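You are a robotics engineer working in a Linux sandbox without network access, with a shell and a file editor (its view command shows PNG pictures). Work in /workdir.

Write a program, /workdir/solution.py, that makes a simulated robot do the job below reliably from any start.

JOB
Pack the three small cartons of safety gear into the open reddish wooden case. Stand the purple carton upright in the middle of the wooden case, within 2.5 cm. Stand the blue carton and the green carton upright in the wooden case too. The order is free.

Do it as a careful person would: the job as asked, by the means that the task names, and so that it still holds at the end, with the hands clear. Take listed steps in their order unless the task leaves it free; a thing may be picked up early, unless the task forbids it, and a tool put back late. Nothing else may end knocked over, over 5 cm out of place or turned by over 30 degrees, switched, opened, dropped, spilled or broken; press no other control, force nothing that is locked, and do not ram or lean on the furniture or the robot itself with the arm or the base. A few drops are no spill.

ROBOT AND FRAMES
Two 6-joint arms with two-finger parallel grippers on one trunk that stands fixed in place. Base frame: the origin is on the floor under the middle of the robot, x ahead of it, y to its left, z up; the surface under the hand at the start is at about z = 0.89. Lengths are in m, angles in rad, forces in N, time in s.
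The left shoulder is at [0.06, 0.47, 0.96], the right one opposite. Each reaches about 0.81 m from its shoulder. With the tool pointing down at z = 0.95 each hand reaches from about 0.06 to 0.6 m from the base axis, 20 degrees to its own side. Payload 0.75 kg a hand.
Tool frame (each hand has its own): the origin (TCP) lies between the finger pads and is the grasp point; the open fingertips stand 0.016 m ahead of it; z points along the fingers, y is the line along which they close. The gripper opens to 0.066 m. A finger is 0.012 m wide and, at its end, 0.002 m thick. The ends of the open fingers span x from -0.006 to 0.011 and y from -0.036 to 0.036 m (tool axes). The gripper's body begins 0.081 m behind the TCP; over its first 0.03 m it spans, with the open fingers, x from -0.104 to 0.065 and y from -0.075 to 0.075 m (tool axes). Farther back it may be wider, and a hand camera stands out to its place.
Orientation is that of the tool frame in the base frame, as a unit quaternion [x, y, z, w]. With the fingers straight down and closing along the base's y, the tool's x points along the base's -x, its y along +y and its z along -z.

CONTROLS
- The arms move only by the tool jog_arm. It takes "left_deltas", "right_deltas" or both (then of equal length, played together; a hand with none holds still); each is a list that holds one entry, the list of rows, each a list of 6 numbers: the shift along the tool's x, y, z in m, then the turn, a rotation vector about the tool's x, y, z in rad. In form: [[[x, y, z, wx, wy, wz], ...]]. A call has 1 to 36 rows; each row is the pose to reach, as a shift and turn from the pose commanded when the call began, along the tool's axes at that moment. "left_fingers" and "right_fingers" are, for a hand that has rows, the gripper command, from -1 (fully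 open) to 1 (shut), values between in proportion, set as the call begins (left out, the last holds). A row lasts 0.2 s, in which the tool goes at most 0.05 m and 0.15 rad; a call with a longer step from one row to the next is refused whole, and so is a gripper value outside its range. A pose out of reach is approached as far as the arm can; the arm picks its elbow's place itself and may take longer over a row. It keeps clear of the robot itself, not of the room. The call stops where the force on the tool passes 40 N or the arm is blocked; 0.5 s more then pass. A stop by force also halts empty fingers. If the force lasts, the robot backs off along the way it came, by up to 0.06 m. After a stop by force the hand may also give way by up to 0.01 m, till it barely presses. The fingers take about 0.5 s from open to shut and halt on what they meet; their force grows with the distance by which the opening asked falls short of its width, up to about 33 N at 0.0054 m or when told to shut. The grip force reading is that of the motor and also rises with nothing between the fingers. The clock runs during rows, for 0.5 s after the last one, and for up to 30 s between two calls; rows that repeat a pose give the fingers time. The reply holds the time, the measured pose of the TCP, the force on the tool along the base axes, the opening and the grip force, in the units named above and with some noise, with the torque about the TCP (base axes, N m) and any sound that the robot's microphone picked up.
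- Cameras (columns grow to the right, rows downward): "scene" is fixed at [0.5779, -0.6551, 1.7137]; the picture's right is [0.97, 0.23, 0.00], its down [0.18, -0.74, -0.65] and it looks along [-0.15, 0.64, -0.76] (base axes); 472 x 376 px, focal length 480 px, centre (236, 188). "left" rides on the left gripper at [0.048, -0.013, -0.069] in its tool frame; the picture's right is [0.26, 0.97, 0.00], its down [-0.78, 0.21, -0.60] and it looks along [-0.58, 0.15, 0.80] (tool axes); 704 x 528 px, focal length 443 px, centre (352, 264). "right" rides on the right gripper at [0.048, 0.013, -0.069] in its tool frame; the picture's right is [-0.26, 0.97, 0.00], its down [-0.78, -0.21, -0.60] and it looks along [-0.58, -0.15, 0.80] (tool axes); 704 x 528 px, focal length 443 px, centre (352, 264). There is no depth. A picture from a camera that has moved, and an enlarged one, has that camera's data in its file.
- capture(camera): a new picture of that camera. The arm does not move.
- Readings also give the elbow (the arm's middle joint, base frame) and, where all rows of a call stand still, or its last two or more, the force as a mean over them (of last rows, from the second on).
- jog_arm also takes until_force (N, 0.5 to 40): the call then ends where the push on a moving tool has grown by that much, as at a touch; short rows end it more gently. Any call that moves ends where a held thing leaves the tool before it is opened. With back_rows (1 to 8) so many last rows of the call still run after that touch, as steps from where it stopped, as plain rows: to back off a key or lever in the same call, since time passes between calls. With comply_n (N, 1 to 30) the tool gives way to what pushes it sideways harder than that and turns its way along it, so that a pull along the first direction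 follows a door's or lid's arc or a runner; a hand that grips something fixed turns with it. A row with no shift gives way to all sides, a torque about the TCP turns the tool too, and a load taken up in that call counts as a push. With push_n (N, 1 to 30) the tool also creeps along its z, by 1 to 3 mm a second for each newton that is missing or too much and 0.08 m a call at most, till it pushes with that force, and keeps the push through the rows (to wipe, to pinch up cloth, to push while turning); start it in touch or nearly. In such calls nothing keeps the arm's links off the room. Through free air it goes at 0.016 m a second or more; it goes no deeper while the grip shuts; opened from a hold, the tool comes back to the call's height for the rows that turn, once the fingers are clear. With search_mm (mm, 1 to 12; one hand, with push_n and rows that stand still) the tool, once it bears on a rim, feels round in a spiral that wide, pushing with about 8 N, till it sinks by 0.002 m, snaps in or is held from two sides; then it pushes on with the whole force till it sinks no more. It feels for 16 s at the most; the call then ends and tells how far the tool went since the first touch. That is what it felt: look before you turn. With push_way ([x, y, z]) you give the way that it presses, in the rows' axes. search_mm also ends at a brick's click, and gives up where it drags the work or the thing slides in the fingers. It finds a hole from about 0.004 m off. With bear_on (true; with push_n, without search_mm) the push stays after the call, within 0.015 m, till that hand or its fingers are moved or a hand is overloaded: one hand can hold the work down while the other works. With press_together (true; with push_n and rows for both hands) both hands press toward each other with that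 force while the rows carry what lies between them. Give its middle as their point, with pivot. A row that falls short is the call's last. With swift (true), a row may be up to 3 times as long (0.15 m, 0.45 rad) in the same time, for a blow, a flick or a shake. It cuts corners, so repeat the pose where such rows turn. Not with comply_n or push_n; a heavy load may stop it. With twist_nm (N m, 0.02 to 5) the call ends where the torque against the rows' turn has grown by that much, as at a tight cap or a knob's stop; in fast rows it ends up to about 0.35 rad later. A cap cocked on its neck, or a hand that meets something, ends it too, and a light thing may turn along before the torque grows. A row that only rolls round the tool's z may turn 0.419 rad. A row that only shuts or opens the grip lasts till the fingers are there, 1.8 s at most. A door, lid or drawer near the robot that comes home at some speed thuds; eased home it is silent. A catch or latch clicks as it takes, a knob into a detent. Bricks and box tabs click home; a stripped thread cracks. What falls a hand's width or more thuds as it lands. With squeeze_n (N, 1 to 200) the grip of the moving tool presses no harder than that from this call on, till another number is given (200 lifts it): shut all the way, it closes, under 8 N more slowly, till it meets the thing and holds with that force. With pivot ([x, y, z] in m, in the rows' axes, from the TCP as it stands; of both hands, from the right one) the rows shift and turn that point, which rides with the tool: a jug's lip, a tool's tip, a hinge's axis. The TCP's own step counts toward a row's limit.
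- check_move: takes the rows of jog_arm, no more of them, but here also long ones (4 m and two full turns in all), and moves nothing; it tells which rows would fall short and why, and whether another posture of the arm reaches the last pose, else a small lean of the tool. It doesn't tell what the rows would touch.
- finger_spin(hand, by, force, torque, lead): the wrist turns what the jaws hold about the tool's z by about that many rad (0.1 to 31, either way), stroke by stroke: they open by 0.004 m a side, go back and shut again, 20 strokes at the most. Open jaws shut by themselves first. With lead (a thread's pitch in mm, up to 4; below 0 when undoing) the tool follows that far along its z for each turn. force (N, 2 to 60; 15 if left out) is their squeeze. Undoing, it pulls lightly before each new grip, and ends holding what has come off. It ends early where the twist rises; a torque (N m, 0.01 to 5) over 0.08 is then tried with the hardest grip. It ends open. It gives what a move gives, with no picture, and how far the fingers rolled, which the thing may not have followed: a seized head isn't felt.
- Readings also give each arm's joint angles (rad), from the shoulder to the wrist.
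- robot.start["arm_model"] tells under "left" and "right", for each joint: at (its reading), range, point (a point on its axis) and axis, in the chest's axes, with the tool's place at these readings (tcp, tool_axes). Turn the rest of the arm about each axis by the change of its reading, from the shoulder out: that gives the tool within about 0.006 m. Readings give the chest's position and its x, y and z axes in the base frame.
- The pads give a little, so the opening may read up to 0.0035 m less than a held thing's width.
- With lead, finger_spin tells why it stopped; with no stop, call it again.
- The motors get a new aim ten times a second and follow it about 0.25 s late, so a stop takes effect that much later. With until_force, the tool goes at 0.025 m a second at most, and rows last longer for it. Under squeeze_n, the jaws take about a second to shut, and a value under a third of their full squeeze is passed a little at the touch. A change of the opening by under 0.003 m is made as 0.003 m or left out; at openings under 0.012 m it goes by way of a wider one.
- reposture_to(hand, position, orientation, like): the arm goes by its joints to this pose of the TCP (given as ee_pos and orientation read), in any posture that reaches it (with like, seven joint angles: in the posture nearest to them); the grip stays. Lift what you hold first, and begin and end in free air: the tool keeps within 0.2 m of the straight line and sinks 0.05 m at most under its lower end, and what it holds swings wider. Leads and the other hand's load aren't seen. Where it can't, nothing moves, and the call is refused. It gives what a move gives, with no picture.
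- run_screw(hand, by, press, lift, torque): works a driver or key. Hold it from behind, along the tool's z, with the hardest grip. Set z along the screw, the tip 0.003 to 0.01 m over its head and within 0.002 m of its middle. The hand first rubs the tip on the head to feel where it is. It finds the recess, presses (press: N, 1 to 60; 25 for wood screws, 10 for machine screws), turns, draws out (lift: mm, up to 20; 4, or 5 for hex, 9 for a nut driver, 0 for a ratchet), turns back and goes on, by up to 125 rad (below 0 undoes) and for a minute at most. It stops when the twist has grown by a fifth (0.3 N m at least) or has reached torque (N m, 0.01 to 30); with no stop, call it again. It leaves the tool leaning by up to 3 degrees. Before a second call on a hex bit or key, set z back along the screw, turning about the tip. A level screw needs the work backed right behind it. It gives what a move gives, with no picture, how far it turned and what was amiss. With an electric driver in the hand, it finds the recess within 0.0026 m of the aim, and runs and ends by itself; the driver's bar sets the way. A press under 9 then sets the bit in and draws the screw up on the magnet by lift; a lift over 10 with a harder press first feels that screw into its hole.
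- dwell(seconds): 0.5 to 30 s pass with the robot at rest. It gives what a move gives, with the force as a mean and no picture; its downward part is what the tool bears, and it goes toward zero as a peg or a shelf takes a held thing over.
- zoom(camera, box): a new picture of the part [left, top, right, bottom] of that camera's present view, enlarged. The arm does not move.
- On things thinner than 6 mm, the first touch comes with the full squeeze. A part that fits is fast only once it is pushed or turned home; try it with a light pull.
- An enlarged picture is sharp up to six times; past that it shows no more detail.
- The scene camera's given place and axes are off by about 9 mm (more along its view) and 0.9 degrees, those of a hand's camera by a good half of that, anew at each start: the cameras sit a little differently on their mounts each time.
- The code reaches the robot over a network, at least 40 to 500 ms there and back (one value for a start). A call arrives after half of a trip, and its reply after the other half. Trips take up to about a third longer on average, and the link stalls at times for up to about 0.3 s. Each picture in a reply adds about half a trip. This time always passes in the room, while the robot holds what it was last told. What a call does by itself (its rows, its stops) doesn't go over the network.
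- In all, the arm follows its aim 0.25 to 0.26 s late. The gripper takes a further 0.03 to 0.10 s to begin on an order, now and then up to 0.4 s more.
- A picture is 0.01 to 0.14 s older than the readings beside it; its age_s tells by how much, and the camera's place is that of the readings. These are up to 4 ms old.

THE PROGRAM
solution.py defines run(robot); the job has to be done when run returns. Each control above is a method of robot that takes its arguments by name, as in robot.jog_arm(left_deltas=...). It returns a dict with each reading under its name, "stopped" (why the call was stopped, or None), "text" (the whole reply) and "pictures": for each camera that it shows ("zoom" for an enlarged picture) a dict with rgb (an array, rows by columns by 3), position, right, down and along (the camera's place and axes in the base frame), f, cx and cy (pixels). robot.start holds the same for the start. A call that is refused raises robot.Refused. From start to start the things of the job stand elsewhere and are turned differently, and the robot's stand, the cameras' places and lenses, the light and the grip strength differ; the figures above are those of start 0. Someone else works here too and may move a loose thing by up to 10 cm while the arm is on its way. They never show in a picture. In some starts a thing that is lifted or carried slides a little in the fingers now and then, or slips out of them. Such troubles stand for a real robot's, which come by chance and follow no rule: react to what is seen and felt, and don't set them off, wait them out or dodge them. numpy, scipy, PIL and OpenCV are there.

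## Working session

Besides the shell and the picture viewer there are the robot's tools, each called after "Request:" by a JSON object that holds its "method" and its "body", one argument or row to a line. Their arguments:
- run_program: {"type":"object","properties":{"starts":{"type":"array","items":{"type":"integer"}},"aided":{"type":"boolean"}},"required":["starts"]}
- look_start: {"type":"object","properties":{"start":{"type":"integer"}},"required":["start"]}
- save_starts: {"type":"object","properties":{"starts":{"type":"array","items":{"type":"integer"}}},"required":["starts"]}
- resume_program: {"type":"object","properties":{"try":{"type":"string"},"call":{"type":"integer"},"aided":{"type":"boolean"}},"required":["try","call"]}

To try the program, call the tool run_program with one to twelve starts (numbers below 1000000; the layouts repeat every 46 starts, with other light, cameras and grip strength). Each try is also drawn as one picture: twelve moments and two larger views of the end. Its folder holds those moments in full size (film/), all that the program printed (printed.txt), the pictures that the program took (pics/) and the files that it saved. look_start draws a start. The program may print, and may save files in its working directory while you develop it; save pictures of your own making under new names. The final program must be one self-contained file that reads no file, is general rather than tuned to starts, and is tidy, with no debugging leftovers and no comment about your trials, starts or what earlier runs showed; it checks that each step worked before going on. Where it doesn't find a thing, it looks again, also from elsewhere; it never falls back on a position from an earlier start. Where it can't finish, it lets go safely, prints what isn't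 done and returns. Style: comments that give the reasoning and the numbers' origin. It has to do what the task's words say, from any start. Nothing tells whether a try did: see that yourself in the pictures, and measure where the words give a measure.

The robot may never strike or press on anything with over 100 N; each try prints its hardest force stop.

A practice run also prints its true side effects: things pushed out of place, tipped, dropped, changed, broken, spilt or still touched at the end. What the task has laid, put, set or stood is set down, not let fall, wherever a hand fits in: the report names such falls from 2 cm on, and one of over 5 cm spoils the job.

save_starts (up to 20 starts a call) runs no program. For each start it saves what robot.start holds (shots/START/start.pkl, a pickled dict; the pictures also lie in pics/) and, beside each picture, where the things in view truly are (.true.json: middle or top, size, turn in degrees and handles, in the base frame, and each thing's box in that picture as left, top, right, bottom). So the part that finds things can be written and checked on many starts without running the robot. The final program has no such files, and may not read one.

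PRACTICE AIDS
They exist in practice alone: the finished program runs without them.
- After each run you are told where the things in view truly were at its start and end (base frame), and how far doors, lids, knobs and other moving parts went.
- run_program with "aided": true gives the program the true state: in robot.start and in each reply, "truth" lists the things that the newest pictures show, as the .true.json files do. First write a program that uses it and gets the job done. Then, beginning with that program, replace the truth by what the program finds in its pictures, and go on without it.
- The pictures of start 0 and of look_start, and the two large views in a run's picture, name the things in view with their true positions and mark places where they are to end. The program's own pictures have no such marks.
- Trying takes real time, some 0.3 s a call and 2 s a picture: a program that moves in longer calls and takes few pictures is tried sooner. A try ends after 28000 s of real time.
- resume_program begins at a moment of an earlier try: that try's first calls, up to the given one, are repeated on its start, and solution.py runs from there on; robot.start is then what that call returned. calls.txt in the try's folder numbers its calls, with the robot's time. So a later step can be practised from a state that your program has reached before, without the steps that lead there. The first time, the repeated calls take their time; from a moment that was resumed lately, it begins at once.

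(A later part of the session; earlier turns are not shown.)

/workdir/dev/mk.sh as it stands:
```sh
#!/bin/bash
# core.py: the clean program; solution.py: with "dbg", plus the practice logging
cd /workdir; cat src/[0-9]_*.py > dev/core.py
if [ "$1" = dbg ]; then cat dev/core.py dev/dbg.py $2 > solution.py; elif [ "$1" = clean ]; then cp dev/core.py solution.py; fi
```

```bash
cd /workdir && cat src/6_job.py
```

```text
# ------------------------------------------------------------------------------- the job

def vantage(point, heading, lean):
    """Hand pose, well above the cartons, that has a point in the part of the picture
    which the fingers leave free: about 22 degrees ahead of the fingers' direction."""
    pose = hand_pose([*point[:2], CLEAR + 0.045], heading, lean)
    eye = apply(pose, np.array([[0.048, 0, -0.069]]))[0]
    back = (eye[2] - point[2]) * np.tan(lean + 22 * DEG) - norm(eye[:2] - point[:2])
    return shift(-back * np.array([np.cos(heading), np.sin(heading), 0])) @ pose


class Job:
    def __init__(self, robot):
        self.robot = robot
        self.world = World(robot.start)
        self.arms = {hand: Arm(robot, self.world, hand) for hand in SIDE}
        self.frame = Picture(robot.start["pictures"]["scene"])
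        self.places = {name: [] for name in CARTONS}    # where each has stood on the bench
        self.origin = None                              # the pose from which the last was taken
        self.failures = []                              # the moves that have ended in a setback
        self.rolls = 0                                  # how often a flat carton was tried
        for camera in ("scene", *SIDE):
            self.world.observe(camera, robot.start["pictures"][camera])

    # ---- looking

    def look(self, camera):
        return self.world.observe(camera, self.robot.capture(camera=camera)["pictures"][camera])

    def look_closely(self, points, margin):
        """Enlarge the part of the scene picture round these points."""
        seen = apply(inv(self.world.camera("scene")), np.array(points))
        pixels, pad = self.frame.project(seen), margin * self.frame.f / seen[:, 2:]
        size = [self.frame.width, self.frame.height]
        low, high = np.clip((pixels - pad).min(0), 0, size), np.clip((pixels + pad).max(0), 0, size)
        if (high - low).min() < 30:
            return []
        reply = self.robot.zoom(camera="scene", box=[int(edge) for edge in (*low, *high)])
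        return self.world.observe("scene", reply["pictures"]["zoom"])

    def look_around(self):
        """The scene camera on all things, with room for one that has been moved by 0.1."""
        if len(self.world.known()) < len(THINGS):
            return self.look("scene")
        return self.look_closely([self.world.pose(name)[:3, 3] for name in THINGS], 0.17)

    def confirm(self, name, seen):
        if self.world.missing():
            raise Setback("a thing is gone from its place")
        if name not in seen:
            self.world.doubt(name)
            raise Setback(f"the {name} one is not to be seen where it was")

    def park(self, hand, facing=None):
        arm, pose = self.arms[hand], parked(hand, facing)
        if distance(arm.pose(), pose) > 0.03:
            arm.travel(pose)
        if not arm.load() and self.world.opening[hand] < JAWS - 0.002:
            arm.fingers(JAWS)

    def survey(self):
        """Look from both parked hands and the scene, then from ever more places over the
        bench, until every thing that is not in a hand has been seen, and of a fallen carton
        also which end is its top."""
        world, seen = self.world, []

        def unseen():
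            return world.missing() + [name for name in world.standing() if name not in seen]

        def wanted():
            return unseen() + [name for name in world.fallen() if not world.votes[name]]

        for hand in SIDE:
            if not self.arms[hand].load():
                self.park(hand)
        seen += self.look("left") + self.look("right") + self.look_around()
        for y in (0, 0.3, -0.3):
            if unseen():
                seen += self.look_closely([[0.3, y, RIM], [0.7, y, RIM]], 0.17)
        for hand, side in SIDE.items():
            if not wanted() or self.arms[hand].load():
                continue
            self.park(OTHER[hand])
            spots = [world.pose(name)[:2, 3] for name in wanted() if name in world.known()]
            spots += [(x, y * side) for x, y in ((0.4, 0.15), (0.35, -0.05), (0.65, 0.05), (0.65, 0.3), (0.4, 0.4))]
            for x, y in spots:
                if wanted() and y * side > -0.15:
                    out = [x, y] - SHOULDER[hand][:2]
                    lean = np.clip(2 * (norm(out) - 0.45), 0, 0.6)
                    self.arms[hand].travel(vantage(np.array([x, y, RIM]), np.arctan2(out[1], out[0]), lean))
                    seen += self.look(hand)
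            self.park(hand)
        for name in unseen():
            world.forget(name)
            world.misses[name] += 1
        if world.missing():
            raise Setback("not found: " + ", ".join(world.missing()))

    # ---- judging

    def packed(self, name, tolerance=MIDDLE):
        poses = self.world.standing()
        if name not in poses or "case" not in poses:
            return False
        return (poses[name][2, 2] > 0.95 and in_case(poses["case"], poses[name][:3, 3])
                and (name != "purple" or norm((poses[name] - poses["case"])[:2, 3]) < tolerance))

    def todo(self):
        # The pictures are good to a few mm, so the purple carton is put right from 7 mm short
        # of the tolerance on.
        return [name for name in CARTONS if name in self.world.known() and not self.packed(name, MIDDLE - 0.007)]

    def cost(self, name, grip, spot):
        return Stances(spot[None], [grip]).costs(self.world.standing(but=name))[0, 0]

    def opening_for(self, name, tool):
        """The widest opening that leaves as much room outside the fingers as between them."""
        for opening in (JAWS, 0.060, 0.055, 0.050):
            balls = gripper_balls(opening)[:12]
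            if all(gaps(apply(tool, balls[:, :3]), other, pose).min() > (opening - CARTON[1]) / 2
                   for other, pose in self.world.standing(but=name).items()):
                break
        return opening

    # ---- handling

    def fetch(self, move):
        """Take a carton. It is looked at from above, then over it, then between the fingers,
        since the estimate sharpens on the way and someone may move it meanwhile."""
        name, grip, world = move.name, move.grip, self.world
        arm = self.arms[grip.hand]
        allowed = self.cost(name, grip, move.source) * 1.5 + 4

        def grasp():
            if world.missing():
                raise Setback("a thing is gone from its place")
            world.face(name, move.source)
            if self.cost(name, grip, world.pose(name)) > allowed:
                raise Setback(f"the way to the {name} carton is not as planned")
            return world.pose(name) @ grip.pose

        self.park(OTHER[grip.hand])
        tool = grasp()
        arm.travel(vantage(move.source[:3, 3], yaw_of(tool), lean_of(tool) / 3))
        arm.fingers(JAWS)
        self.confirm(name, self.look_around() + self.look(grip.hand))
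        for _ in range(3):
            tool = grasp()
            arm.travel(tool)
            seen = self.look_around() + self.look(grip.hand)
            if distance(tool, grasp()) < 0.01:
                break
        else:
            raise Setback(f"the {name} carton's place stays uncertain")
        # From higher up, the camera of a leaning hand looks past the carton.
        arm.lower(shift([0, 0, CARTON[2] / 2 - grip.pose[2, 3] + 0.035]) @ grasp())
        self.confirm(name, seen + self.look(grip.hand))
        if distance(tool, grasp()) > 0.02:
            raise Setback(f"the {name} carton is not under the fingers")
        tool = grasp()
        arm.fingers(self.opening_for(name, tool))
        arm.lower(tool)
        self.look(grip.hand)
        if distance(tool, grasp()) > 0.015:
            raise Setback(f"the {name} carton is not between the fingers")
        arm.settle(grasp(), 0.004)
        arm.fingers(0)
        if not arm.gripping():
            raise Setback(f"the fingers did not get the {name} carton")
        self.origin = world.pose(name)
        on_bench = not in_case(world.pose("case"), self.origin[:3, 3])
        if on_bench:
            self.places[name].append(self.origin[:2, 3])
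        world.hold(name, grip.hand)
        arm.rise()
        self.check_hold(arm)
        held = Grip(grip.hand, inv(world.local(name)), 0)
        slid = norm((held.pose - grip.pose)[:3, 3])
        if on_bench and slid > 0.015:
            print(f"The {name} carton has slid by {slid:.3f} m; it is set down to be taken anew.")
            # It may hang by the very fingertips, so it goes straight back down if there is room.
            if self.cost(name, held, self.origin) < allowed + DETOUR:
                self.set_down(arm, self.origin @ held.pose)
            else:
                self.step([])

    def check_hold(self, arm):
        """Whether the carton is still in the fingers, and how it now sits in them; its own
        hand's camera comes last, being too close to see it whole. Returns what was seen."""
        name, watcher = arm.load(), OTHER[arm.hand]
        self.world.allow_slide(name)
        seen = self.look(watcher) + self.look_around() + self.look(arm.hand)
        if self.world.hang_sigma(name) > 0.006:
            middle = self.world.pose(name)[:3, 3]
            self.park(watcher, facing=middle)
            seen += self.look(watcher) + self.look_closely([middle], 0.12)
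        if not arm.gripping():
            raise Setback(f"the {name} carton has left the fingers")
        if self.world.missing():
            raise Setback("a thing is gone from its place")
        return seen

    def deliver(self, move):
        """Stand the held carton on its spot, which goes with the case as that is seen anew."""
        name, world = move.name, self.world
        arm = self.arms[move.grip.hand]
        allowed = min(self.cost(name, move.grip, move.target), HOPELESS) * 1.5 + 4
        in_frame = inv(world.pose("case")) @ move.target
        packing = in_case(world.pose("case"), move.target[:3, 3])

        def release():
            spot = move.target
            if packing:
                world.face("case", move.target @ inv(in_frame))
                spot = world.pose("case") @ in_frame
            grip = Grip(arm.hand, inv(world.local(name)), 0)
            if self.cost(name, grip, spot) > allowed:
                raise Setback(f"the way to the {name} carton's spot is not as planned")
            return spot @ grip.pose

        for _ in range(4):
            tool = release()
            arm.travel(tool)
            self.confirm("case", self.check_hold(arm))
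            if distance(tool, release()) < 0.015:
                break
        else:
            raise Setback(f"the {name} carton's spot stays uncertain")
        arm.lower(shift([0, 0, 0.025]) @ release())
        self.check_hold(arm)
        if norm((tool - release())[:2, 3]) > 0.02:
            raise Setback(f"the {name} carton is not over its spot")
        self.set_down(arm, release())
        arm.travel(vantage(world.pose(name)[:3, 3], yaw_of(arm.pose()), lean_of(arm.pose()) / 2))
        self.confirm(name, self.look_around() + self.look(arm.hand))

    def set_down(self, arm, tool):
        """Lower the hand to about this pose, and let go only once the carton is felt to stand."""
        name = arm.load()
        arm.lower(shift([0, 0, 0.012]) @ tool)
        height = arm.touch_down(tool)
        if abs(height) > 0.02 or not arm.gripping():
            raise Setback(f"the {name} carton does not meet the ground where it should")
        pose = self.world.pose(name)
        arm.follow(shift([[0, 0, height - 0.002]]) @ tool, GENTLE, learn=False)     # press no more
        arm.fingers(self.opening_for(name, arm.pose()))
        self.world.rest(name, pose, RESTING * [0.15, 0.15, 1, 1, 1, 0.15])

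    def put_back(self):
        """Put a held carton back where it came from; returns whether there was one."""
        for arm in self.arms.values():
            if arm.load():
                tool = self.origin @ inv(self.world.local(arm.load()))
                arm.travel(tool)
                self.set_down(arm, tool)
                return True
        return False

    def roll(self, roll):
        """Roll a flat carton onto its narrow side. The planned way goes along with the estimate."""
        name, world, arm = roll.name, self.world, self.arms[roll.hand]

        def drift():
            if world.missing() or distance(world.pose(name), roll.motion[0]) > 0.015:
                raise Setback(f"the {name} carton does not lie as planned")
            return world.pose(name) @ inv(roll.motion[0])

        print(f"The {name} carton lies flat; it is rolled onto its narrow side.")
        self.rolls += 1
        self.park(OTHER[arm.hand])
        first = roll.way[0]
        arm.travel(vantage(roll.motion[0, :3, 3], yaw_of(first), lean_of(first) / 3))
        arm.fingers(JAWS)
        self.confirm(name, self.look_around() + self.look(arm.hand))
        arm.travel(drift() @ first)
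        arm.lower(shift([0, 0, 0.03]) @ drift() @ first)
        self.look(arm.hand)
        way = drift() @ roll.way
        arm.lower(way[0])
        arm.settle(way[0], 0.002)
        world.forget(name)      # only a fresh search will tell how it comes to lie
        arm.follow(between(*way[:2]), GENTLE, learn=False)
        arm.ride([way[2]] * 4)
        arm.fingers(JAWS - 0.008, squeeze=2)        # just keeps the fingertips in touch
        arm.ride(way[2:-1])
        arm.follow(way[-1:], GENTLE, learn=False)
        self.get_clear()
        self.survey()

    def get_clear(self):
        """Raise both hands over the things; a hand that has lost its carton opens first."""
        for arm in self.arms.values():
            if arm.load() and not arm.gripping():
                self.world.forget(arm.load())
            if not arm.load() and self.world.opening[arm.hand] < 0.048:
                arm.fingers(0.055)
            arm.rise()

    def step(self, todo):
        """Make the next move of the plan; returns whether there was one."""
        world = self.world
        if "case" not in world.known():
            return False
        move = Planner(world, self.places, self.failures).first_move(todo)
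        for name in world.fallen():
            if abs(world.pose(name)[2, 1]) > 0.9 and not any(world.holder.values()) and self.rolls < 6:
                roll = plan_roll(name, world.pose(name), world.standing(but=name))
                if roll.cost < bearable(move):
                    self.roll(roll)
                    return True
        if not move:
            return self.put_back()
        try:
            (self.deliver if world.holder[move.name] else self.fetch)(move)
        except Setback:
            self.failures.append(move)
            raise
        return True

    def pack(self):
        """Six steps do the job, eight with a stop on the way; the rest are for setbacks. Only
        a look from the parked hands says that the job is done, or that nothing more can be."""
        unsure = True
        for _ in range(40):
            try:
                self.get_clear()
                if unsure:
                    self.survey()
                moved = self.step(self.todo())
                if unsure and not moved:
                    return
                unsure = not moved
            except Setback as setback:
                print("Trying anew:", setback)
                unsure = True

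    def withdraw(self):
        """Leave nothing in the hands, and take both away."""
        for _ in range(3):
            try:
                self.get_clear()
                self.put_back()
                for hand in SIDE:
                    self.park(hand)
                return
            except Setback as setback:
                print("Trying anew:", setback)


def run(robot):
    job = Job(robot)
    job.pack()
    job.withdraw()
    left_over = [name for name in CARTONS if not job.packed(name)]
    print("Not done: " + ", ".join(left_over) + " not packed." if left_over else "All cartons are packed.")
```

```bash
cd /workdir && cat src/5_arm.py; cat dev/dbg.py; cat dev/reg.sh
```

```text
# -------------------------------------------------------------------------------- moving

CLEAR = FLOOR + CARTON[2] + 0.025               # all that moves sideways stays above this
BRISK, CAREFUL, GENTLE = 0.035, 0.02, 0.008     # m a row of 0.2 s; turns go at 3.5 rad per m
# A carton starts to give at 19 to 24 N and cracks from 22 N on. The grip stays just under
# that, since a weaker one lets it slide further.
SQUEEZE = 18
PRESS = 5                                       # N on a fingertip: far from denting the card


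class Setback(Exception):
    """A step did not work out as planned; the job goes on from what is then seen."""


def column(pose, start, end):
    """Poses straight over this one, from one height above it to another."""
    count = 2 + int(abs(end - start) / 0.005)
    return shift(np.linspace([0, 0, start], [0, 0, end], count)) @ pose


def between(start, end, steps=20):
    """Poses in a straight line from one to another close by."""
    return start @ to_pose(np.linspace(0, to_step(inv(start) @ end), steps + 1))


def swing(hand, start, end):
    """Poses that take the wrist round the shoulder. The heading is counted from the arm's own
    direction, so that the wrist never winds up to its stop."""
    def measures(pose):
        wrist = wrist_of(hand, pose)
        waist = np.arctan2(wrist[1], wrist[0])
        return [waist, norm(wrist[:2]), pose[2, 3], wrap(yaw_of(pose) - waist), lean_of(pose),
                np.arcsin(pose[2, 1])]

    def poses_with(lean):
        poses = hand_pose(np.zeros(3), waist + heading, lean, bank)
        poses[:, :3, 3] = SHOULDER[hand] + HAND * poses[:, :3, 2]
        poses[:, :2, 3] += np.c_[out * np.cos(waist), out * np.sin(waist)]
        poses[:, 2, 3] = height
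        return poses

    waist, out, height, heading, lean, bank = np.linspace(measures(start), measures(end), 60).T
    # The rolls cannot follow through a stretched wrist, so the fingers dip under the forearm's
    # line, on a parabola that nowhere comes nearer to it than 20 degrees.
    forearm = np.pi - inverse(hand, poses_with(lean))[:, 1:3].sum(1)
    poses = poses_with(np.minimum(lean, forearm - 20 * DEG + heading ** 2 / (40 * DEG)))
    # Nor can the wrist bend beyond its stop at 125 degrees.
    q = inverse(hand, poses)
    bent = q[:, 4] > 115 * DEG
    q[:, 4] = 115 * DEG
    return np.where(bent[:, None, None], forward(hand, q), poses)


def distance(one, other):
    """How far apart two poses are, a turn counted by how far it swings the hand's body."""
    step = to_step(inv(one) @ other)
    return np.maximum(norm(step[..., :3], axis=-1), norm(step[..., 3:], axis=-1) / 3.5)


def lag(hand, q, way):
    """How far the joints come to rest off their aim, after going each this way (1 or -1):
    the sag under the arm's weight, less the friction. Both were fitted to the readings; in
    the shoulder they grow with how far out the wrist is."""
    out = norm(wrist_of(hand, forward(hand, q))[:2])
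    sag = np.array([0, 4.5 * out - 0.7, 0.4, 0, 0, 0])
    friction = np.array([0.14, 1.3 * out + 0.6, 0.35, 0.1, 0.17, 0.2])
    return (sag - way * friction) * DEG


class Arm:
    """Takes a hand to true poses, making up for the joints' errors and their lag."""

    def __init__(self, robot, world, hand):
        self.robot, self.world, self.hand = robot, world, hand
        self.aim = forward(hand, world.joints[hand])    # rows count from the commanded pose
        self.lost = True                                # that pose is known only roughly
        self.way = np.ones(6)                           # the way that each joint last went
        self.trim = np.zeros((2, 6))                    # this arm's own further lag, either way

    def pose(self):
        return self.world.tool(self.hand)

    def load(self):
        return next((name for name in CARTONS if self.world.holder[name] == self.hand), None)

    def command(self, control, **arguments):
        try:
            reply = control(**arguments)
        except self.robot.Refused as refusal:
            raise Setback(f"the {self.hand} arm refused a move: {refusal}") from None
        self.world.read(reply)
        if reply["stopped"] or "out of reach" in reply["text"]:
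            self.aim, self.lost = forward(self.hand, self.world.joints[self.hand]), True
            raise Setback(f"the {self.hand} arm was {reply['stopped'] or 'unable to reach a pose'}")

    def jog(self, aims, **options):
        rows = to_step(inv(self.aim) @ np.array(aims)).tolist()
        self.command(self.robot.jog_arm, **{self.hand + "_deltas": [rows]}, **options)
        self.aim = aims[-1]

    def joints_for(self, poses):
        """The readings at which the hand truly is at these poses."""
        return inverse(self.hand, poses) - self.world.block(("joints", self.hand))

    def take_aim(self, pose):
        """Command a pose close by outright, so that the rows' origin is known exactly."""
        goal, side = self.joints_for(within_reach(self.hand, pose)), -SIDE[self.hand]
        aim = forward(self.hand, goal - lag(self.hand, goal, 0))
        self.command(self.robot.reposture_to, hand=self.hand, position=aim[:3, 3].tolist(),
                     orientation=Rotation.from_matrix(aim[:3, :3]).as_quat().tolist(),
                     like=np.insert(goal * [side, 1, 1, side, 1, side], 2, 0).tolist())
        self.aim, self.lost = aim, False

    def follow(self, poses, pace, learn=True):
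        """Go through these poses at this pace and, in free air, learn from the miss."""
        poses = within_reach(self.hand, poses)
        along = np.cumsum(distance(np.r_[self.pose()[None], poses[:-1]], poses))
        marks = np.linspace(0, along[-1], 1 + int(np.ceil(along[-1] / pace + 1e-6)))[1:]
        goals = self.joints_for(poses[np.searchsorted(along, marks - 1e-9)])
        reached, aims = self.world.joints[self.hand], [self.aim]
        for goal in goals:
            moving = np.abs(goal - reached) > 0.1 * DEG
            self.way = np.where(moving, np.sign(goal - reached), self.way)
            reached = np.where(moving, goal, reached)
            ways = np.array([self.way < 0, self.way > 0])
            aim = forward(self.hand, goal - lag(self.hand, goal, self.way) - (ways * self.trim).sum(0))
            # 0.04 stays within a row's limits of 0.05 m and 0.15 rad.
            count = 1 + int(distance(aims[-1], aim) / 0.04)
            aims += list(between(aims[-1], aim, count)[1:])
        # Twenty rows turn by less than half a turn, which a rotation vector can hold.
        for part in np.array_split(aims[1:], 1 + (len(aims) - 2) // 20):
            self.jog(part)
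        if learn and not self.lost:
            # A degree at most, so that a hand that is held back pushes with a few N only.
            miss = self.world.joints[self.hand] - goals[-1]
            self.trim = np.clip(self.trim + 0.8 * ways * miss, -DEG, DEG)

    def settle(self, pose, within=0.003):
        pose = within_reach(self.hand, pose)
        for _ in range(4):
            if distance(self.pose(), pose) < within:
                return
            self.follow(pose[None], CAREFUL)
        if distance(self.pose(), pose) > within + 0.006:
            raise Setback(f"the {self.hand} hand does not get to its place")

    def lack(self, poses):
        """How much higher the hand and its load must be, to pass over the standing things."""
        balls = gripper_balls(JAWS)
        lowest = (apply(poses, balls[:, :3])[..., 2] - balls[:, 3]).min(-1)
        if self.load():
            carton = poses @ self.world.local(self.load())
            doubt = min(2 * self.world.hang_sigma(self.load()), 3 * SLIDE)
            lowest = np.minimum(lowest, carton[..., 2, 3] - half_height(carton) - doubt)
        return np.maximum(CLEAR - lowest, 0)

    def hoist(self, poses):
        return shift(self.lack(poses)[..., None] * [0, 0, 1]) @ poses

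    def rise(self):
        for _ in range(3):
            if self.lack(self.pose()) < 0.008:
                return
            self.follow(column(self.pose(), 0, self.lack(self.pose())), CAREFUL)
        raise Setback(f"the {self.hand} hand does not get clear")

    def travel(self, pose):
        """Up, and over everything to this pose or to the clear height above it."""
        self.rise()
        end = within_reach(self.hand, self.hoist(pose))
        way = self.hoist(swing(self.hand, self.pose(), end))
        if self.lost:
            self.take_aim(way[0])
        if distance(self.pose(), end) > 0.01:
            self.follow(way, CAREFUL if self.load() else BRISK)

    def lower(self, pose):
        """Straight down to a pose, after lining up over it."""
        height = self.pose()[2, 3] - pose[2, 3]
        self.settle(shift([0, 0, height]) @ pose, 0.004)
        self.follow(column(pose, height, 0), GENTLE, learn=False)
        if self.pose()[2, 3] > pose[2, 3] + 0.018:
            raise Setback(f"the {self.hand} hand has met something on its way down")

    def touch_down(self, pose):
        """Step down until the hand stays behind, near this pose's height. The force reading is
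        mostly friction, while the soft arm presses with only about 1 N for each mm held back."""
        level = self.pose()[2, 3] - pose[2, 3]
        while level > -0.025:
            before, level = self.pose()[2, 3], level - 0.007
            self.follow(shift([[0, 0, level]]) @ pose, GENTLE, learn=False)
            height = self.pose()[2, 3] - pose[2, 3]
            # A carton that slides up in the fingers lets the hand sink on, but further behind
            # than the joints' friction alone would leave it.
            stalled = before - self.pose()[2, 3] < 0.003
            if height - level > (0.005 if stalled else 0.009):
                return height
        return -np.inf

    def ride(self, poses):
        """Go through these poses with a fingertip bearing on a carton. Each aim lies a little
        under the height at which the hand was last held, which keeps the press even."""
        # The joints are springs, so the hand gives way with the square of its reach: by the
        # readings 0.7 mm for each N at 0.35 and 2.4 mm at 0.63. Under 5 mm, friction rules.
        reach = norm((self.pose()[:3, 3] - SHOULDER[self.hand])[:2])
        depth = max(PRESS * 0.006 * reach ** 2, 0.005)
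        for start, end in zip(poses, poses[1:]):
            height = self.pose()[2, 3] - start[2, 3]
            if abs(height) > 0.018:
                raise Setback(f"the {self.hand} hand does not bear on the carton as it should")
            self.follow(shift([0, 0, height - depth]) @ between(start, end), GENTLE, learn=False)

    def fingers(self, opening, squeeze=SQUEEZE):
        """Open to a width; zero shuts the fingers as far as the gentle squeeze lets them."""
        self.jog([self.aim] * 3, squeeze_n=squeeze, **{self.hand + "_fingers": 1 - 2 * opening / JAWS})

    def gripping(self):
        """The pads give up to 0.0035 and a soft carton as much again, so the opening reads less."""
        return -0.008 < self.world.opening[self.hand] - CARTON[1] < 0.003


# ================================================================ practice logging (not final)
import pickle, time, traceback
np.set_printoptions(precision=1, suppress=True, linewidth=200)
NAMES = {'box of mask filters': 'purple', 'box of nitrile gloves': 'blue', 'box of lens wipes': 'green', 'cherry box': 'case'}
LOG, TRUTH, CALLS = [], {}, [0]
import builtins
_F = open('trace.txt', 'w')


def print(*a, **k):
    t = ' '.join(map(str, a)); _F.write(t + '\n'); _F.flush()
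    if not t.startswith(('#', 'PLAN', '   STOPPED')): builtins.print('#%d' % CALLS[0], t)


class Spy:
    def __init__(s, robot):
        s.r = robot; s.start = robot.start; s.Refused = robot.Refused; s.note(robot.start); LOG.append(('start', {}, robot.start))
    def note(s, r):
        if r.get('truth'):
            TRUTH.clear()
            for x in r['truth']:
                if x['name'] in NAMES and 'centre' in x: TRUTH[NAMES[x['name']]] = x
    def __getattr__(s, k):
        def call(**kw):
            r = getattr(s.r, k)(**kw); s.note(r); CALLS[0] += 1
            LOG.append((k, kw, r))
            if r.get('stopped'): print('   STOPPED', r['stopped'])
            return r
        return call


def _wrap(cls, name, after):
    old = getattr(cls, name)
    def new(self, *a, **k):
        t0 = time.process_time(); out = old(self, *a, **k); after(self, out, time.process_time() - t0, *a, **k); return out
    setattr(cls, name, new)


def _obs(W, seen, dt, cam, shot):
    o = []
    for n in W.known():
        P = W.pose(n); tag = n[0].upper() if n in seen else n[0]
        if W.holder[n]:
            L = inv(W.local(n)); tag += '*[%.0f,%.0f,l%.0f]' % (L[0, 3] * 1e3, (0.05 - L[2, 3]) * 1e3, np.degrees(np.arcsin(L[0, 2]))); tag += '?' * int(W.hang_sigma(n) > .006)
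        if n in TRUTH:
            x = TRUTH[n]; d = (P[:3, 3] - x['centre']) * 1e3
            tag += '(%.0f,%.0f,%.0f;%.0f)' % (*d, (np.degrees(yaw_of(P)) - x.get('yaw', 0) + 90) % 180 - 90)
        else: tag += '<%.0f,%.0f,%.0f>' % tuple(P[:3, 3] * 1e3)
        if abs(P[2, 2]) < .9: tag += 'LYING'
        o.append(tag)
    print('#%d look %s: %s  cal %s %.1fs' % (CALLS[0], cam, ' '.join(o), ''.join(h[0] for h in SIDE if W.calibrated[h]), dt))


def _fol(A, out, dt, poses, pace, learn=True):
    T = within_reach(A.hand, poses[-1]); P = A.pose(); r = LOG[-1][2]
    print('#%d   %s t%.0f n%d to %s miss %s %.1fdeg F%s open %.1f q4 %.0f%s' % (CALLS[0], A.hand[0], r['t'], len(poses), (T[:3, 3] * 1e3).round().astype(int), (P - T)[:3, 3] * 1e3,
          norm(to_step(inv(T) @ P)[3:]) / DEG, np.round(r[A.hand + '_ft_force']).astype(int), A.world.opening[A.hand] * 1e3, A.world.joints[A.hand][4] / DEG, '' if learn else ' nl'))


def _fin(A, out, dt, opening, **k):
    r = LOG[-1][2]; print('#%d   %s t%.0f fingers %.0f -> %.1f force %.1f' % (CALLS[0], A.hand[0], r['t'], opening * 1e3, r[A.hand + '_opening'] * 1e3, r[A.hand + '_grip_force']))


def _plan(Pl, m, dt, todo):
    if m is None: print('PLAN none'); return
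    g = m.grip; others = {k: v for k, v in Pl.poses.items() if k != m.name}
    c = [Stances(p[None], [g]).costs(others)[0, 0] if p is not None else 0 for p in (m.source, m.target)]; loc = (inv(Pl.poses['case']) @ m.target)[:2, 3]
    print(f"PLAN {m.name} {g.hand} lean {np.degrees(np.arcsin(g.pose[0,2])):.0f} d{(0.05-g.pose[2,3])*1000:.0f} b{-g.pose[0,3]*1000:.0f} to ({loc[0]*1000:.0f},{loc[1]*1000:.0f}) cost {c[0]:.1f}/{c[1]:.1f} {dt:.1f}s")


_wrap(World, 'observe', _obs); _wrap(Arm, 'follow', _fol); _wrap(Arm, 'fingers', _fin); _wrap(Planner, 'first_move', _plan)
_run = run


def run(robot):
    try:
        _run(Spy(robot))
    except BaseException:
        traceback.print_exc(); print(traceback.format_exc()); raise
    finally:
        for _, _, r in LOG:
            for p in r.get('pictures', {}).values(): p['rgb'] = np.asarray(p['rgb'], np.uint8)
        pickle.dump([(k, a, dict(r)) for k, a, r in LOG], open('log.pkl', 'wb'))


def _dang(W, out, dt, cam, name, pic):
    if out: print('DANGLES', cam, name, (inv(W.local(name))[:3, 3] * 1e3).round())
_wrap(World, 'dangles', _dang)
#!/bin/bash
cd /workdir; A=$(ls dev/views_old | sed 's/.pkl//'); [ -n "$1" ] && A=$(ls runs | grep -E "$1")
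python dev/grab.py $(echo "$A" | sed -n '1~2p') > /tmp/g1.txt 2>&1 &
python dev/grab.py $(echo "$A" | sed -n '2~2p') > /tmp/g2.txt 2>&1; wait; grep -h -A8 Traceback /tmp/g[12].txt | head -20
```

```bash
cd /workdir && bash dev/mk.sh && ls runs | tail -30 && ls runs/*/log.pkl | wc -l && ls runs/*/log.pkl | tail -40 | tr '\n' ' '; nproc; (timeout 500 python dev/replay.py 076_start571 | head -60) 
```

```text
073_start564
073_start565
073_start566
073_start567
073_start568
073_start569
074_start570
074_start571
074_start572
074_start573
074_start574
074_start575
074_start576
074_start577
074_start578
074_start579
074_start580
075_start581
075_start582
075_start583
075_start584
075_start585
075_start586
075_start587
075_start588
075_start589
075_start590
075_start591
076_start571
076_start582
52
runs/019_start2/log.pkl runs/020_start2/log.pkl runs/021_start2/log.pkl runs/022_start2/log.pkl runs/038_start2/log.pkl runs/039_start2/log.pkl runs/042_start25/log.pkl runs/043_start25/log.pkl runs/044_start40/log.pkl runs/045_start40/log.pkl runs/046_start40/log.pkl runs/047_start11/log.pkl runs/047_start14/log.pkl runs/047_start17/log.pkl runs/047_start2/log.pkl runs/047_start20/log.pkl runs/047_start23/log.pkl runs/047_start25/log.pkl runs/047_start5/log.pkl runs/047_start7/log.pkl runs/047_start8/log.pkl runs/048_start20/log.pkl runs/049_start20/log.pkl runs/050_start2/log.pkl runs/051_start25/log.pkl runs/052_start7/log.pkl runs/063_start500/log.pkl runs/063_start501/log.pkl runs/063_start502/log.pkl runs/063_start503/log.pkl runs/063_start504/log.pkl runs/063_start505/log.pkl runs/063_start506/log.pkl runs/063_start507/log.pkl runs/063_start508/log.pkl runs/063_start509/log.pkl runs/063_start510/log.pkl runs/063_start511/log.pkl runs/076_start571/log.pkl runs/076_start582/log.pkl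 2
#0 scene: C p? B G
#0 left: C p? b G
#0 right: C P B g
#5 left: C p b G
#6 right: C P B g
#7 scene: C p B G
#8 scene: C P B G
#11 scene: C P B G
#12 right: C P b G
#14 scene: C p B G
#15 right: c P b G
#17 right: c P b G
#20 right: c P b g
#23 left: C P*[l-2 s3] b G
#24 scene: C P*[l-1 s2] B G
#25 right: c P*[l1 s2] b g
#27 left: C P*[l1 s3] b G
#28 scene: C P*[l0 s2] B G
#29 right: c P*[l0 s1] B g
#31 left: C p*[l0 s16] b G
#32 scene: C P*[l1 s6] B G
#33 right: c P*[l1 s4] b g
#42 scene: C P B G
#43 right: c P B G
#47 scene: C P B G
#48 right: C P B g
#50 scene: C P B G
#51 right: C P B g
#53 left: C P b G
#54 right: C P B g
#55 scene: C P B G
#58 scene: C P B G
#59 right: C P B g
#61 scene: C P B G
#62 right: C P b g
#64 right: C p B g
#67 left: C P b G
#68 right: C P B g
#69 scene: C P B G
#72 scene: C P B G
#73 right: C P B g
#75 scene: C P B G
#76 right: C P B g
#78 left: C P b G
#79 right: C P B g
#80 scene: C P B G
#83 scene: C P B G
#84 right: C P B g
#86 scene: C P B G
#87 right: C P b g
#89 left: C P b G
#90 right: C P B g
#91 scene: C P B G
#94 scene: C P B G
#95 right: C P B g
#97 scene: C P B G
#98 right: C P B g
#100 left: C P b G
#101 right: C P B g
#102 scene: C P B GTraceback (most recent call last):
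  File "/workdir/dev/replay.py", line 58, in <module>
    if __name__=='__main__': replay(sys.argv[1],[int(x) for x in sys.argv[2].split(',')] if len(sys.argv)>2 else ())
                             ~~~~~~^^^^^^^^^^^^^^^^^^^^^^^^^^^^^^^^^^^^^^^^^^^^^^^^^^^^^^^^^^^^^^^^^^^^^^^^^^^^^^^^^
  File "/workdir/dev/replay.py", line 53, in replay
    if not quiet: print(f'#{k} {cam}:',line(W,seen,tru(r)),flush=True)
                  ~~~~~^^^^^^^^^^^^^^^^^^^^^^^^^^^^^^^^^^^^^^^^^^^^^^^
BrokenPipeError: [Errno 32] Broken pipe
Exception ignored on flushing sys.stdout:
BrokenPipeError: [Errno 32] Broken pipe
```

```bash
cd /workdir && (timeout 500 python dev/replay.py 076_start582 | head -90) 
```

```text
#0 scene: C P B G
#0 left: C P b G
#0 right: C P B g
#5 left: C P B G
#6 right: C P B g
#7 scene: C P B G
#10 scene: C P B G
#11 left: C P B G
#13 scene: C P B G
#14 left: C p b G
#17 left: c p b g
#23 left: C P B G
#24 right: C P B g
#25 scene: C P B G
#28 scene: C P B G
#29 left: C P b G
#31 scene: C P B G
#32 left: C P b G
#34 left: C P b G
#37 left: c p b g
#40 right: C P B g*[l-50 s16]
#41 scene: C P B G*[l-50 s2]
#42 left: C p b g*[l-50 s2]
#44 right: C P B G*[l-51 s2]
#45 scene: c P B G*[l-50 s1]
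#47 right: C P B G*[l-50 s2]
#48 scene: C P B G*[l-50 s2]
#49 left: c p b G*[l-50 s1]
#51 right: C P B G*[l-50 s2]
#52 scene: C p b G*[l-50 s2]
#56 right: C P B G*[l-49 s2]
#57 scene: C P B G*[l-49 s2]
#58 left: C p b G*[l-50 s1]
#59 right: C P B G*[l-50 s0]
#60 scene: C p b G*[l-50 s0]
#69 scene: C P B G
#70 left: C p b G
#73 scene: C P B G
#74 left: C P B g
#76 scene: C P B G
#77 left: c P B g
#79 left: c P B g
#82 left: c P b g
#85 right: C p*[l-15 s16] B G
#86 scene: C P*[l-15 s2] B G
#87 left: c P*[l-15 s2] b g
#90 right: C p*[l-15 s16] B G
#91 scene: C P*[l-15 s2] B G
#92 left: c P*[l-15 s2] B g
#94 right: C P*[l-15 s2] B G
#95 scene: c P*[l-15 s1] B g
#98 right: C P*[l-14 s2] B G
#99 scene: C P*[l-14 s2] B G
#100 left: c P*[l-14 s2] B g
#110 scene: C P B G
#111 left: C P B G
#115 scene: C P B G
#116 right: C P B G
#118 scene: C P B G
#119 right: C P B G
#121 right: C P B G
#125 right: c P b g
#129 left: C p*[l-50 s16] B G
#130 scene: C P*[l-50 s6] B G
#131 right: C P*[l-50 s3] b g
#133 left: C P*[l-50 s5] B G
#134 scene: C P*[l-50 s4] B G
#135 right: c P*[l-50 s2] b G
#137 left: C P*[l-50 s2] B G
#138 scene: C P*[l-50 s2] b G
#139 right: c P*[l-50 s2] b g
#149 scene: C P b G
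#150 right: C P b G
#153 scene: C P B G
#154 right: C P B G
#156 scene: C P B G
#157 right: C P B G
#159 right: C P B G
#162 right: c p B g
#166 left: C P b*[l30 s16] G
#167 scene: C P b*[l30 s16] G
#168 right: C p B*[l29 s16] g
#170 left: C p B*[l29 s1] g
#171 scene: c p B*[l30 s1] g
#173 left: C p B*[l30 s2] g
#174 scene: C P B*[l30 s1] G
#175 right: c P B*[l30 s1] G
#177 left: C p B*[l30 s2] g
#178 scene: C P B*[l30 s1] G
#179 right: c P B*[l30 s1] gTraceback (most recent call last):
  File "/workdir/dev/replay.py", line 58, in <module>
    if __name__=='__main__': replay(sys.argv[1],[int(x) for x in sys.argv[2].split(',')] if len(sys.argv)>2 else ())
                             ~~~~~~^^^^^^^^^^^^^^^^^^^^^^^^^^^^^^^^^^^^^^^^^^^^^^^^^^^^^^^^^^^^^^^^^^^^^^^^^^^^^^^^^
  File "/workdir/dev/replay.py", line 53, in replay
    if not quiet: print(f'#{k} {cam}:',line(W,seen,tru(r)),flush=True)
                  ~~~~~^^^^^^^^^^^^^^^^^^^^^^^^^^^^^^^^^^^^^^^^^^^^^^^
BrokenPipeError: [Errno 32] Broken pipe
Exception ignored on flushing sys.stdout:
BrokenPipeError: [Errno 32] Broken pipe
```

```bash
cd /workdir && cat src/4_plan.py
```

```text
# ------------------------------------------------------------------------------ planning
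# Costs are in one rough unit of risk: 1 is a gap of 15 mm, about three times the error
# that is left of a hand's place; beyond HOPELESS a move is not made.

HOPELESS = 60
DETOUR = 7              # setting a carton down on the way, to take it anew
MIDDLE = 0.025          # the job's tolerance for the purple carton

Grip = namedtuple("Grip", "hand pose cost")     # pose: the hand in the upright carton's frame
Move = namedtuple("Move", "name grip source target")

# Straight down and central is the safest grip. What counts most is the room for a slide: how
# far the fingertips reach down from the carton's top. The deepest grip leaves 15 mm between
# the carton and the gripper's body. Leaning the hand adds up to 0.19 of reach, but lowers
# the camera towards the rim, which only a shallower grip makes up for.
GRIPS = [Grip(hand, hand_pose([-back, 0, CARTON[2] / 2 - depth], 0, lean * DEG),
              (lean / 50) ** 2 + back / 0.02 + np.exp(4 - (depth + 0.016 * np.cos(lean * DEG)) / SLIDE))
         for hand in SIDE for lean in (0, 15, 30, 40, 50, 60, 75)
         for depth in (0.052, 0.046, 0.04, 0.033, 0.026, 0.018) for back in (0, 0.015)]

# Grips from above, on the middle of a carton that lies on its narrow side.
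LYING_GRIPS = [Grip(hand, inv(POSTURES[1]) @ hand_pose(np.zeros(3), heading, lean * DEG), (lean / 50) ** 2)
               for hand in SIDE for heading in (0, np.pi) for lean in (-20, 0, 20, 40)]

# The carton's outline in plan, as balls at a height that meets both walls and cartons.
FOOTPRINT = np.array([(x, 0, -0.02, 0.02) for x in (-0.0175, 0, 0.0175)]
                     + [(x, y, -0.02, 0) for x in (-0.0375, 0.0375) for y in (-0.02, 0.02)])


def parked(hand, facing=None):
    """Near its own shoulder, out of the other arm's way, with the camera on the work."""
    place = np.array([0.28, 0.38 * SIDE[hand], 1.15])
    x, y, _ = ([0.55, 0, RIM] if facing is None else facing) - place
    return hand_pose(place, np.arctan2(y, x), 35 * DEG)


def gaps(points, name, pose):
    """Distance from points to a carton or to the case's walls; below zero inside them."""
    local = np.abs(apply(inv(pose), points))
    if name == "case":
        ring = (local[..., :2] - (CASE[:2] - WALL) / 2).max(-1)
        out = np.stack([np.abs(ring) - WALL / 2, local[..., 2] - CASE[2] / 2], -1)
    else:
        out = local - CARTON / 2
    return norm(np.maximum(out, 0), axis=-1) + np.minimum(out.max(-1), 0)


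def risk(gap):
    return np.exp(np.minimum((0.015 - gap) / 0.005, 20))


def room_round(cartons, name, pose):
    """Distance from cartons at these poses to a thing, taken at their corners and mid-edges."""
    return gaps(apply(cartons, np.r_[EDGE_FROM, (EDGE_FROM + EDGE_TO) / 2] * CARTON), name, pose).min(-1)


def strain(hand, tool):
    """Cost of a pose for the arm, which needs room for corrections and for the way up."""
    room = np.minimum(*(joint_room(inverse(hand, shift([0, 0, up]) @ tool)) for up in (0, 0.04)))
    apart = norm(tool[..., :3, 3] - parked(OTHER[hand])[:3, 3], axis=-1)
    return (np.exp((norm(wrist_of(hand, tool), axis=-1) - REACH + 0.006) / 0.004)
            + 6 * np.exp(-room / (4 * DEG)) + np.exp((0.24 - apart) / 0.015))


class Stances:
    """The cost of each grip on a carton at each spot. Taking it there and leaving it there
    are the same movement, so one table serves for both."""

    def __init__(self, spots, grips, extra=0):
        self.spots = spots
        hand = gripper_balls(0.056)
        self.radii = np.r_[hand[:, 3], FOOTPRINT[:, 3], FOOTPRINT[:, 3]]
        self.plain = np.full((len(spots), len(grips)), np.inf)
        balls = []
        for k, grip in enumerate(grips):
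            tool = spots @ grip.pose
            cost = strain(grip.hand, tool) + extra
            fine = cost < HOPELESS
            body, foot = apply(tool[fine], hand[:, :3]), apply(spots[fine], FOOTPRINT[:, :3])
            self.plain[fine, k] = cost[fine] + risk((body[..., 2] - hand[:, 3]).min(-1) - BENCH)
            # At the end of its reach the hand leans as it rises, and the carton's base swings out.
            high = shift([0, 0, CARTON[2]]) @ tool[fine]
            base = apply(inv(grip.pose), np.array([[0, 0, -CARTON[2] / 2]]))
            swung = apply(within_reach(grip.hand, high), base) - apply(high, base)
            balls.append(np.concatenate([body, foot, foot + swung], 1))
        self.balls = np.concatenate(balls)
        self.risks = {}

    def costs(self, obstacles):
        table = self.plain.T.copy()
        fine = np.isfinite(table)
        for name, pose in obstacles.items():
            key = name == "case", pose.tobytes()
            if key not in self.risks:
                self.risks[key] = risk((gaps(self.balls, name, pose) - self.radii).min(-1))
            table[fine] += self.risks[key]
        return table.T


def spots_at(places, frame, height, count):
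    """Upright cartons at these places of a frame, each at so many headings."""
    yaws = turn("z", np.arange(count) * 2 * np.pi / count)
    spots = (frame @ shift(np.c_[places, np.zeros(len(places))])[:, None] @ yaws).reshape(-1, 4, 4)
    spots[:, 2, 3] = height + CARTON[2] / 2
    return spots


def goal_stances(name, case, grips):
    if name == "purple":
        # Where the middle is hard to reach, half of the tolerance may be spent.
        ring = np.arange(8) * np.pi / 4
        places = np.r_[[[0, 0]], np.c_[np.cos(ring), np.sin(ring)] * MIDDLE / 2]
        return Stances(spots_at(places, case, FLOOR, 24), grips, np.repeat([0] + [5] * 8, 24))
    # The others go along the walls, 6 to 30 mm from them, and leave the middle free.
    grid = itertools.product(np.arange(-6, 7) * 0.01, np.arange(-10, 11) * 0.01)
    spots = spots_at([place for place in grid if norm(place) > 0.058], case, FLOOR, 24)
    corners = apply(inv(case) @ spots, EDGE_FROM * CARTON)[..., :2]
    room = (CASE[:2] / 2 - WALL - np.abs(corners)).min((1, 2))
    return Stances(spots[(room > 0.006) & (room < 0.03)], grips)


def bench_stances(case, places, grips):
    """Spots for a stop on the way: where cartons stand or stood, and between there and the case."""
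    corners = apply(case, EDGE_FROM * CASE)[:, :2]
    hull = cv2.convexHull(np.array([*places, *corners], np.float32))
    grid = itertools.product(np.arange(0.2, 0.8, 0.035), np.arange(-0.6, 0.6, 0.035))
    places = [place for place in [*places, *grid]
              if cv2.pointPolygonTest(hull, tuple(map(float, place)), True) > -0.001
              and not in_case(case, [*place, BENCH])]
    return Stances(spots_at(places, np.eye(4), BENCH, 12), grips)


def bearable(other_move):
    """What righting a fallen carton may cost. With little room, the others are cleared away first."""
    return 2 * DETOUR if other_move else HOPELESS


class Planner:
    """Searches the orders and a few spots for each carton, since one that stands in the
    case may bar the hand's way to the next, and one on the bench the way to its neighbour."""

    def __init__(self, world, places, failures):
        self.poses, self.places, self.failures = world.standing(), places, failures
        self.middles = {name: world.pose(name)[:3, 3] for name in world.known()}
        self.held = next((name for name in CARTONS if world.holder[name]), None)
        self.grips, self.price = GRIPS, np.array([grip.cost for grip in GRIPS])
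        if self.held:
            # The grip that a hand has is one more in the tables, but not one to choose.
            self.grips = GRIPS + [Grip(world.holder[self.held], inv(world.local(self.held)), 0)]
            self.price = np.r_[self.price, np.inf]
        self.sources = {name: Stances(pose @ HALF_TURNS, self.grips)
                        for name, pose in self.poses.items() if name != "case"}
        middle, sides = (goal_stances(name, self.poses["case"], self.grips) for name in CARTONS[:2])
        self.goals = {"purple": middle, "blue": sides, "green": sides}

    def bench(self):
        places = sum(self.places.values(), [self.poses[name][:2, 3] for name in self.sources])
        return bench_stances(self.poses["case"], places, self.grips)

    def carry(self, name):
        """A short way to a stop gives the carton less time to slip."""
        return norm(self.bench.spots[:, :3, 3] - self.middles[name], axis=1, keepdims=True) / 0.2

    def grudge(self, name):
        """Each move that went wrong makes its arm and lean dearer, so that others get tried."""
        failed = [move.grip for move in self.failures if move.name == name]
        return np.array([sum(grip.hand == other.hand and abs(lean_of(grip.pose) - lean_of(other.pose)) < 0.1
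                             for other in failed) for grip in self.grips])

    def options(self, name, poses):
        """Up to eight (cost, first move, final spot), the spots some way apart."""
        others = {other: pose for other, pose in poses.items() if other != name}
        if name == self.held:
            take = np.where(np.isinf(self.price), 0, np.inf)[None]
        else:
            take = self.sources[name].costs(others) + self.price + self.grudge(name)
        leave = self.goals[name].costs(others) + self.grudge(name)
        total = leave + take.min(0)
        # A further stop for the same carton is dearer, since the last one did not help, but
        # never so dear that the carton is given up.
        stop, detour = None, DETOUR * np.clip(len(self.places[name]), 1, 2) ** 2
        if total.min() > detour + 3:
            bench = self.bench.costs({other: pose for other, pose in others.items()
                                      if pose is self.poses.get(other)})
            first = bench + take.min(0) + detour + self.carry(name)
            # The second grip may come from either end: six of the twelve headings further on.
            turned = np.roll(bench.reshape(-1, 12, len(self.grips)), 6, 1).reshape(bench.shape)
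            both = first.min(1)[:, None] + np.minimum(bench, turned) + self.price
            if (both + leave.min(0)).min() < total.min():
                stop = (both + leave.min(0)).min(1).argmin()
                total = leave + both[stop]
        spots, found = self.goals[name].spots, []
        while len(found) < 8 and total.min() < np.inf:
            spot, k = np.unravel_index(total.argmin(), total.shape)
            cost, target = total[spot, k], spots[spot]
            if stop is not None:
                k, target = first[stop].argmin(), self.bench.spots[stop]
            source = None if name == self.held else self.sources[name].spots[take[:, k].argmin()]
            found.append((cost, Move(name, self.grips[k], source, target), spots[spot]))
            total[norm(spots[:, :2, 3] - spots[spot, :2, 3], axis=1) < 0.025] = np.inf
        return found

    def search(self, poses, todo, limit=np.inf):
        """(cost, first move) of the cheapest way to pack these cartons for under the limit.
        A carton that cannot be packed counts as hopeless, and the others still go in."""
        best = min(HOPELESS * len(todo), limit), None
        names = [self.held] if self.held in todo else todo
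        choices = [option for name in names for option in self.options(name, poses)]
        for cost, move, final in sorted(choices, key=lambda option: option[0]):
            if cost < min(best[0], HOPELESS):
                rest = [name for name in todo if name != move.name]
                cost += self.search({**poses, move.name: final}, rest, best[0] - cost)[0]
                if cost < best[0] - 1e-6:
                    best = cost, move
        return best

    def relay(self, name, limit):
        """Only a hand that comes from the top's end can stand a lying carton up. Where no arm
        gets there, the carton is taken from above and laid down a better way round."""
        others = {other: pose for other, pose in self.poses.items() if other != name}
        spots = shift([0, 0, (CARTON[0] - CARTON[2]) / 2]) @ self.bench.spots @ POSTURES[1]
        stand = self.bench.costs(others).min(0) + self.price
        onward = (Stances(spots, self.grips).costs(others) + stand).min(1)
        onward += sum(risk(room_round(spots, other, pose)) for other, pose in others.items())
        grips = self.grips[-1:] if self.held else LYING_GRIPS
        total = Stances(spots, grips).costs(others) + onward[:, None] + self.carry(name)
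        if self.held:
            return Move(name, grips[0], None, spots[total.argmin()]) if total.min() < limit else None
        take = Stances(self.sources[name].spots, grips).costs(others) + [grip.cost for grip in grips]
        total += take.min(0)
        if total.min() > min((self.sources[name].costs(others) + stand).min() - DETOUR, limit):
            return None
        spot, k = np.unravel_index(total.argmin(), total.shape)
        return Move(name, grips[k], self.sources[name].spots[take[:, k].argmin()], spots[spot])

    def first_move(self, todo):
        """The next move; a held carton that has no way into the case goes back on the bench."""
        move = self.search(self.poses, todo)[1]
        if not self.held:
            for name in todo:
                if abs(self.poses[name][2, 0]) > 0.9:
                    move = self.relay(name, bearable(move)) or move
        elif not move:
            costs = (self.bench.costs(self.poses) + 5 * self.carry(self.held))[:, -1]
            move = self.relay(self.held, min(costs.min() - DETOUR, HOPELESS))
            if not move and costs.min() < HOPELESS:
                move = Move(self.held, self.grips[-1], None, self.bench.spots[costs.argmin()])
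        return move


# A carton that lies flat offers the jaws no side that fits, so it is rolled onto its narrow
# side. A roll's way is the hand's poses: beside the carton, against it, seven that turn it,
# and off it again. Its motion is the carton's poses.
Roll = namedtuple("Roll", "name hand way motion cost")
FINGERTIPS = shift([0.0027, 0, 0.0164])     # the point between them


def rolls(name, pose, others, end):
    """One fingertip pushes against the carton's side, the other presses on its top. With the
    far lower edge on the bench that makes three points, which need little friction to hold."""
    width, thickness, _ = CARTON
    slant = 17 * DEG        # puts the lower fingertip halfway down the side
    tips = shift([0, width - JAWS / 2 * np.cos(slant), thickness - JAWS / 2 * np.sin(slant)]) @ turn("x", -slant)
    edge = (shift(pose[:3, 3]) @ turn("z", np.arctan2(pose[1, 2], pose[0, 2])) @ end
            @ shift([0, -width / 2, -thickness / 2]))
    # The carton balances at 62 degrees, and from 72 it sinks onto its side by itself. It is
    # pushed along a little all the while, so that the lower fingertip stays in touch.
    turning = shift(np.linspace([0, -0.008, 0], [0, -0.014, 0], 7)) @ turn("x", np.linspace(0, 72 * DEG, 7))
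    frames = np.array([shift([0, 0.01, 0.005]), shift([0, -0.008, 0.005]), *turning,
                       shift([0, -0.015, 0.02]) @ turning[-1]])
    ways = np.array([edge @ frames @ tips @ hand_pose(np.zeros(3), heading, lean * DEG) @ inv(FINGERTIPS)
                     for heading in (0, np.pi) for lean in (-30, -15, 0, 15, 30, 45)])
    motion = (edge @ shift(np.linspace([0, 0, 0], [0, -0.012, 0], 7)) @ turn("x", np.linspace(0, 90 * DEG, 7))
              @ inv(edge) @ pose)
    balls = gripper_balls(JAWS)
    body = apply(ways, balls[:, :3])
    # The bench's edge is 0.2 ahead of the robot.
    costs = risk((body[..., 2] - balls[:, 3]).min((1, 2)) - edge[2, 3]) + risk(motion[-1, 0, 3] - 0.26)
    for other, place in others.items():
        costs += risk((gaps(body, other, place) - balls[:, 3]).min((1, 2)))
        # The carton may already touch a thing: only the room that it loses counts.
        room = room_round(motion, other, place)
        costs += risk(room[1:].min() + max(0.015 - room[0], 0))
    # Close to its shoulder an arm is too stiff to press evenly.
    stiff = {hand: np.exp((0.38 - norm((pose[:3, 3] - SHOULDER[hand])[:2])) / 0.05) for hand in SIDE}
    return [Roll(name, hand, way, motion, cost) for hand in SIDE
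            for way, cost in zip(ways, costs + strain(hand, ways).max(1) + stiff[hand])]


def plan_roll(name, pose, others):
    """The safest arm, side and lean for the roll."""
    return min((roll for end in HALF_TURNS for roll in rolls(name, pose, others, end)), key=lambda roll: roll.cost)
```

```bash
cd /workdir && cat dev/grab.py; cat dev/cmp.py; cat dev/sub.py; cat dev/ends.py; ls dev/views_old | wc -l
```

```text
"""Replay the logged runs and keep, per picture, the estimate's views: a data set for the vision."""
import sys,pickle,os;sys.path.insert(0,'dev')
from replay import *
os.makedirs('dev/views',exist_ok=True)
for run in sys.argv[1:]:
    out=[]
    def each(k,cam,W,seen,T,before):
        err={n:norm(W.pose(n)[:3,3]-T[n]['centre']) for n in W.known() if n in T}
        out.append(dict(k=k,cam=cam,seen=list(seen),views={n:W.view(cam,n) for n in W.known()},before=before,err=err,poses={n:W.pose(n) for n in W.known()},
                        fingers=None if cam=='scene' else (W.view(cam,'fingers'),W.opening[cam]),held={n:W.holder[n] for n in CARTONS}))
        if len(out)>=110: raise StopIteration
    try: replay(run,quiet=True,each=each)
    except StopIteration: pass
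    pickle.dump(out,open(f'dev/views/{run}.pkl','wb'));print(run,len(out),flush=True)
import sys,pickle,glob,collections,numpy as np
for d in ('dev/views_old','dev/views'):
    C=collections.Counter();E=collections.defaultdict(list);bad=[]
    for f in sorted(glob.glob(d+'/*.pkl')):
        if d=='dev/views' and len(sys.argv)<2 and not glob.glob(f.replace('views','views_old')): continue
        for v in pickle.load(open(f,'rb')):
            for n in v['seen']: C[n[0]+('s' if v['cam']=='scene' else 'h')]+=1
            if v['k']>7:
                for n in ('case','purple','blue','green'):
                    if n not in v['poses']: bad.append(f"{f.split('/')[-1][:-4]}#{v['k']}{n[0]}?")
                for n,e in v['err'].items():
                    if n in v['seen']:
                        E[n].append(e)
                        if e>.013: bad.append(f"{f.split('/')[-1][:-4]}#{v['k']}{n[0]}{e*1e3:.0f}")
    print(d,dict(sorted(C.items())),{n:np.percentile(e,[50,95]).round(4).tolist() for n,e in E.items()});print('  ',' '.join(bad))
def sub(path, old, new):
    s = open(path).read()
    assert s.count(old) == 1, (path, old, s.count(old))
    open(path, 'w').write(s.replace(old, new))
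import sys,glob
from PIL import Image,ImageDraw
runs=sorted(sum([glob.glob('runs/%s_*'%p) for p in sys.argv[2:]],[]))
W,H=502,400
M=Image.new('RGB',(W*4,H*((len(runs)+3)//4)))
for k,r in enumerate(runs):
    im=Image.open(r+'/film.png').convert('RGB').crop((69,600,571,1000)); ImageDraw.Draw(im).text((4,4),r[5:],fill=(255,255,0))
    M.paste(im,(W*(k%4),H*(k//4)))
M.save(sys.argv[1])
30
```

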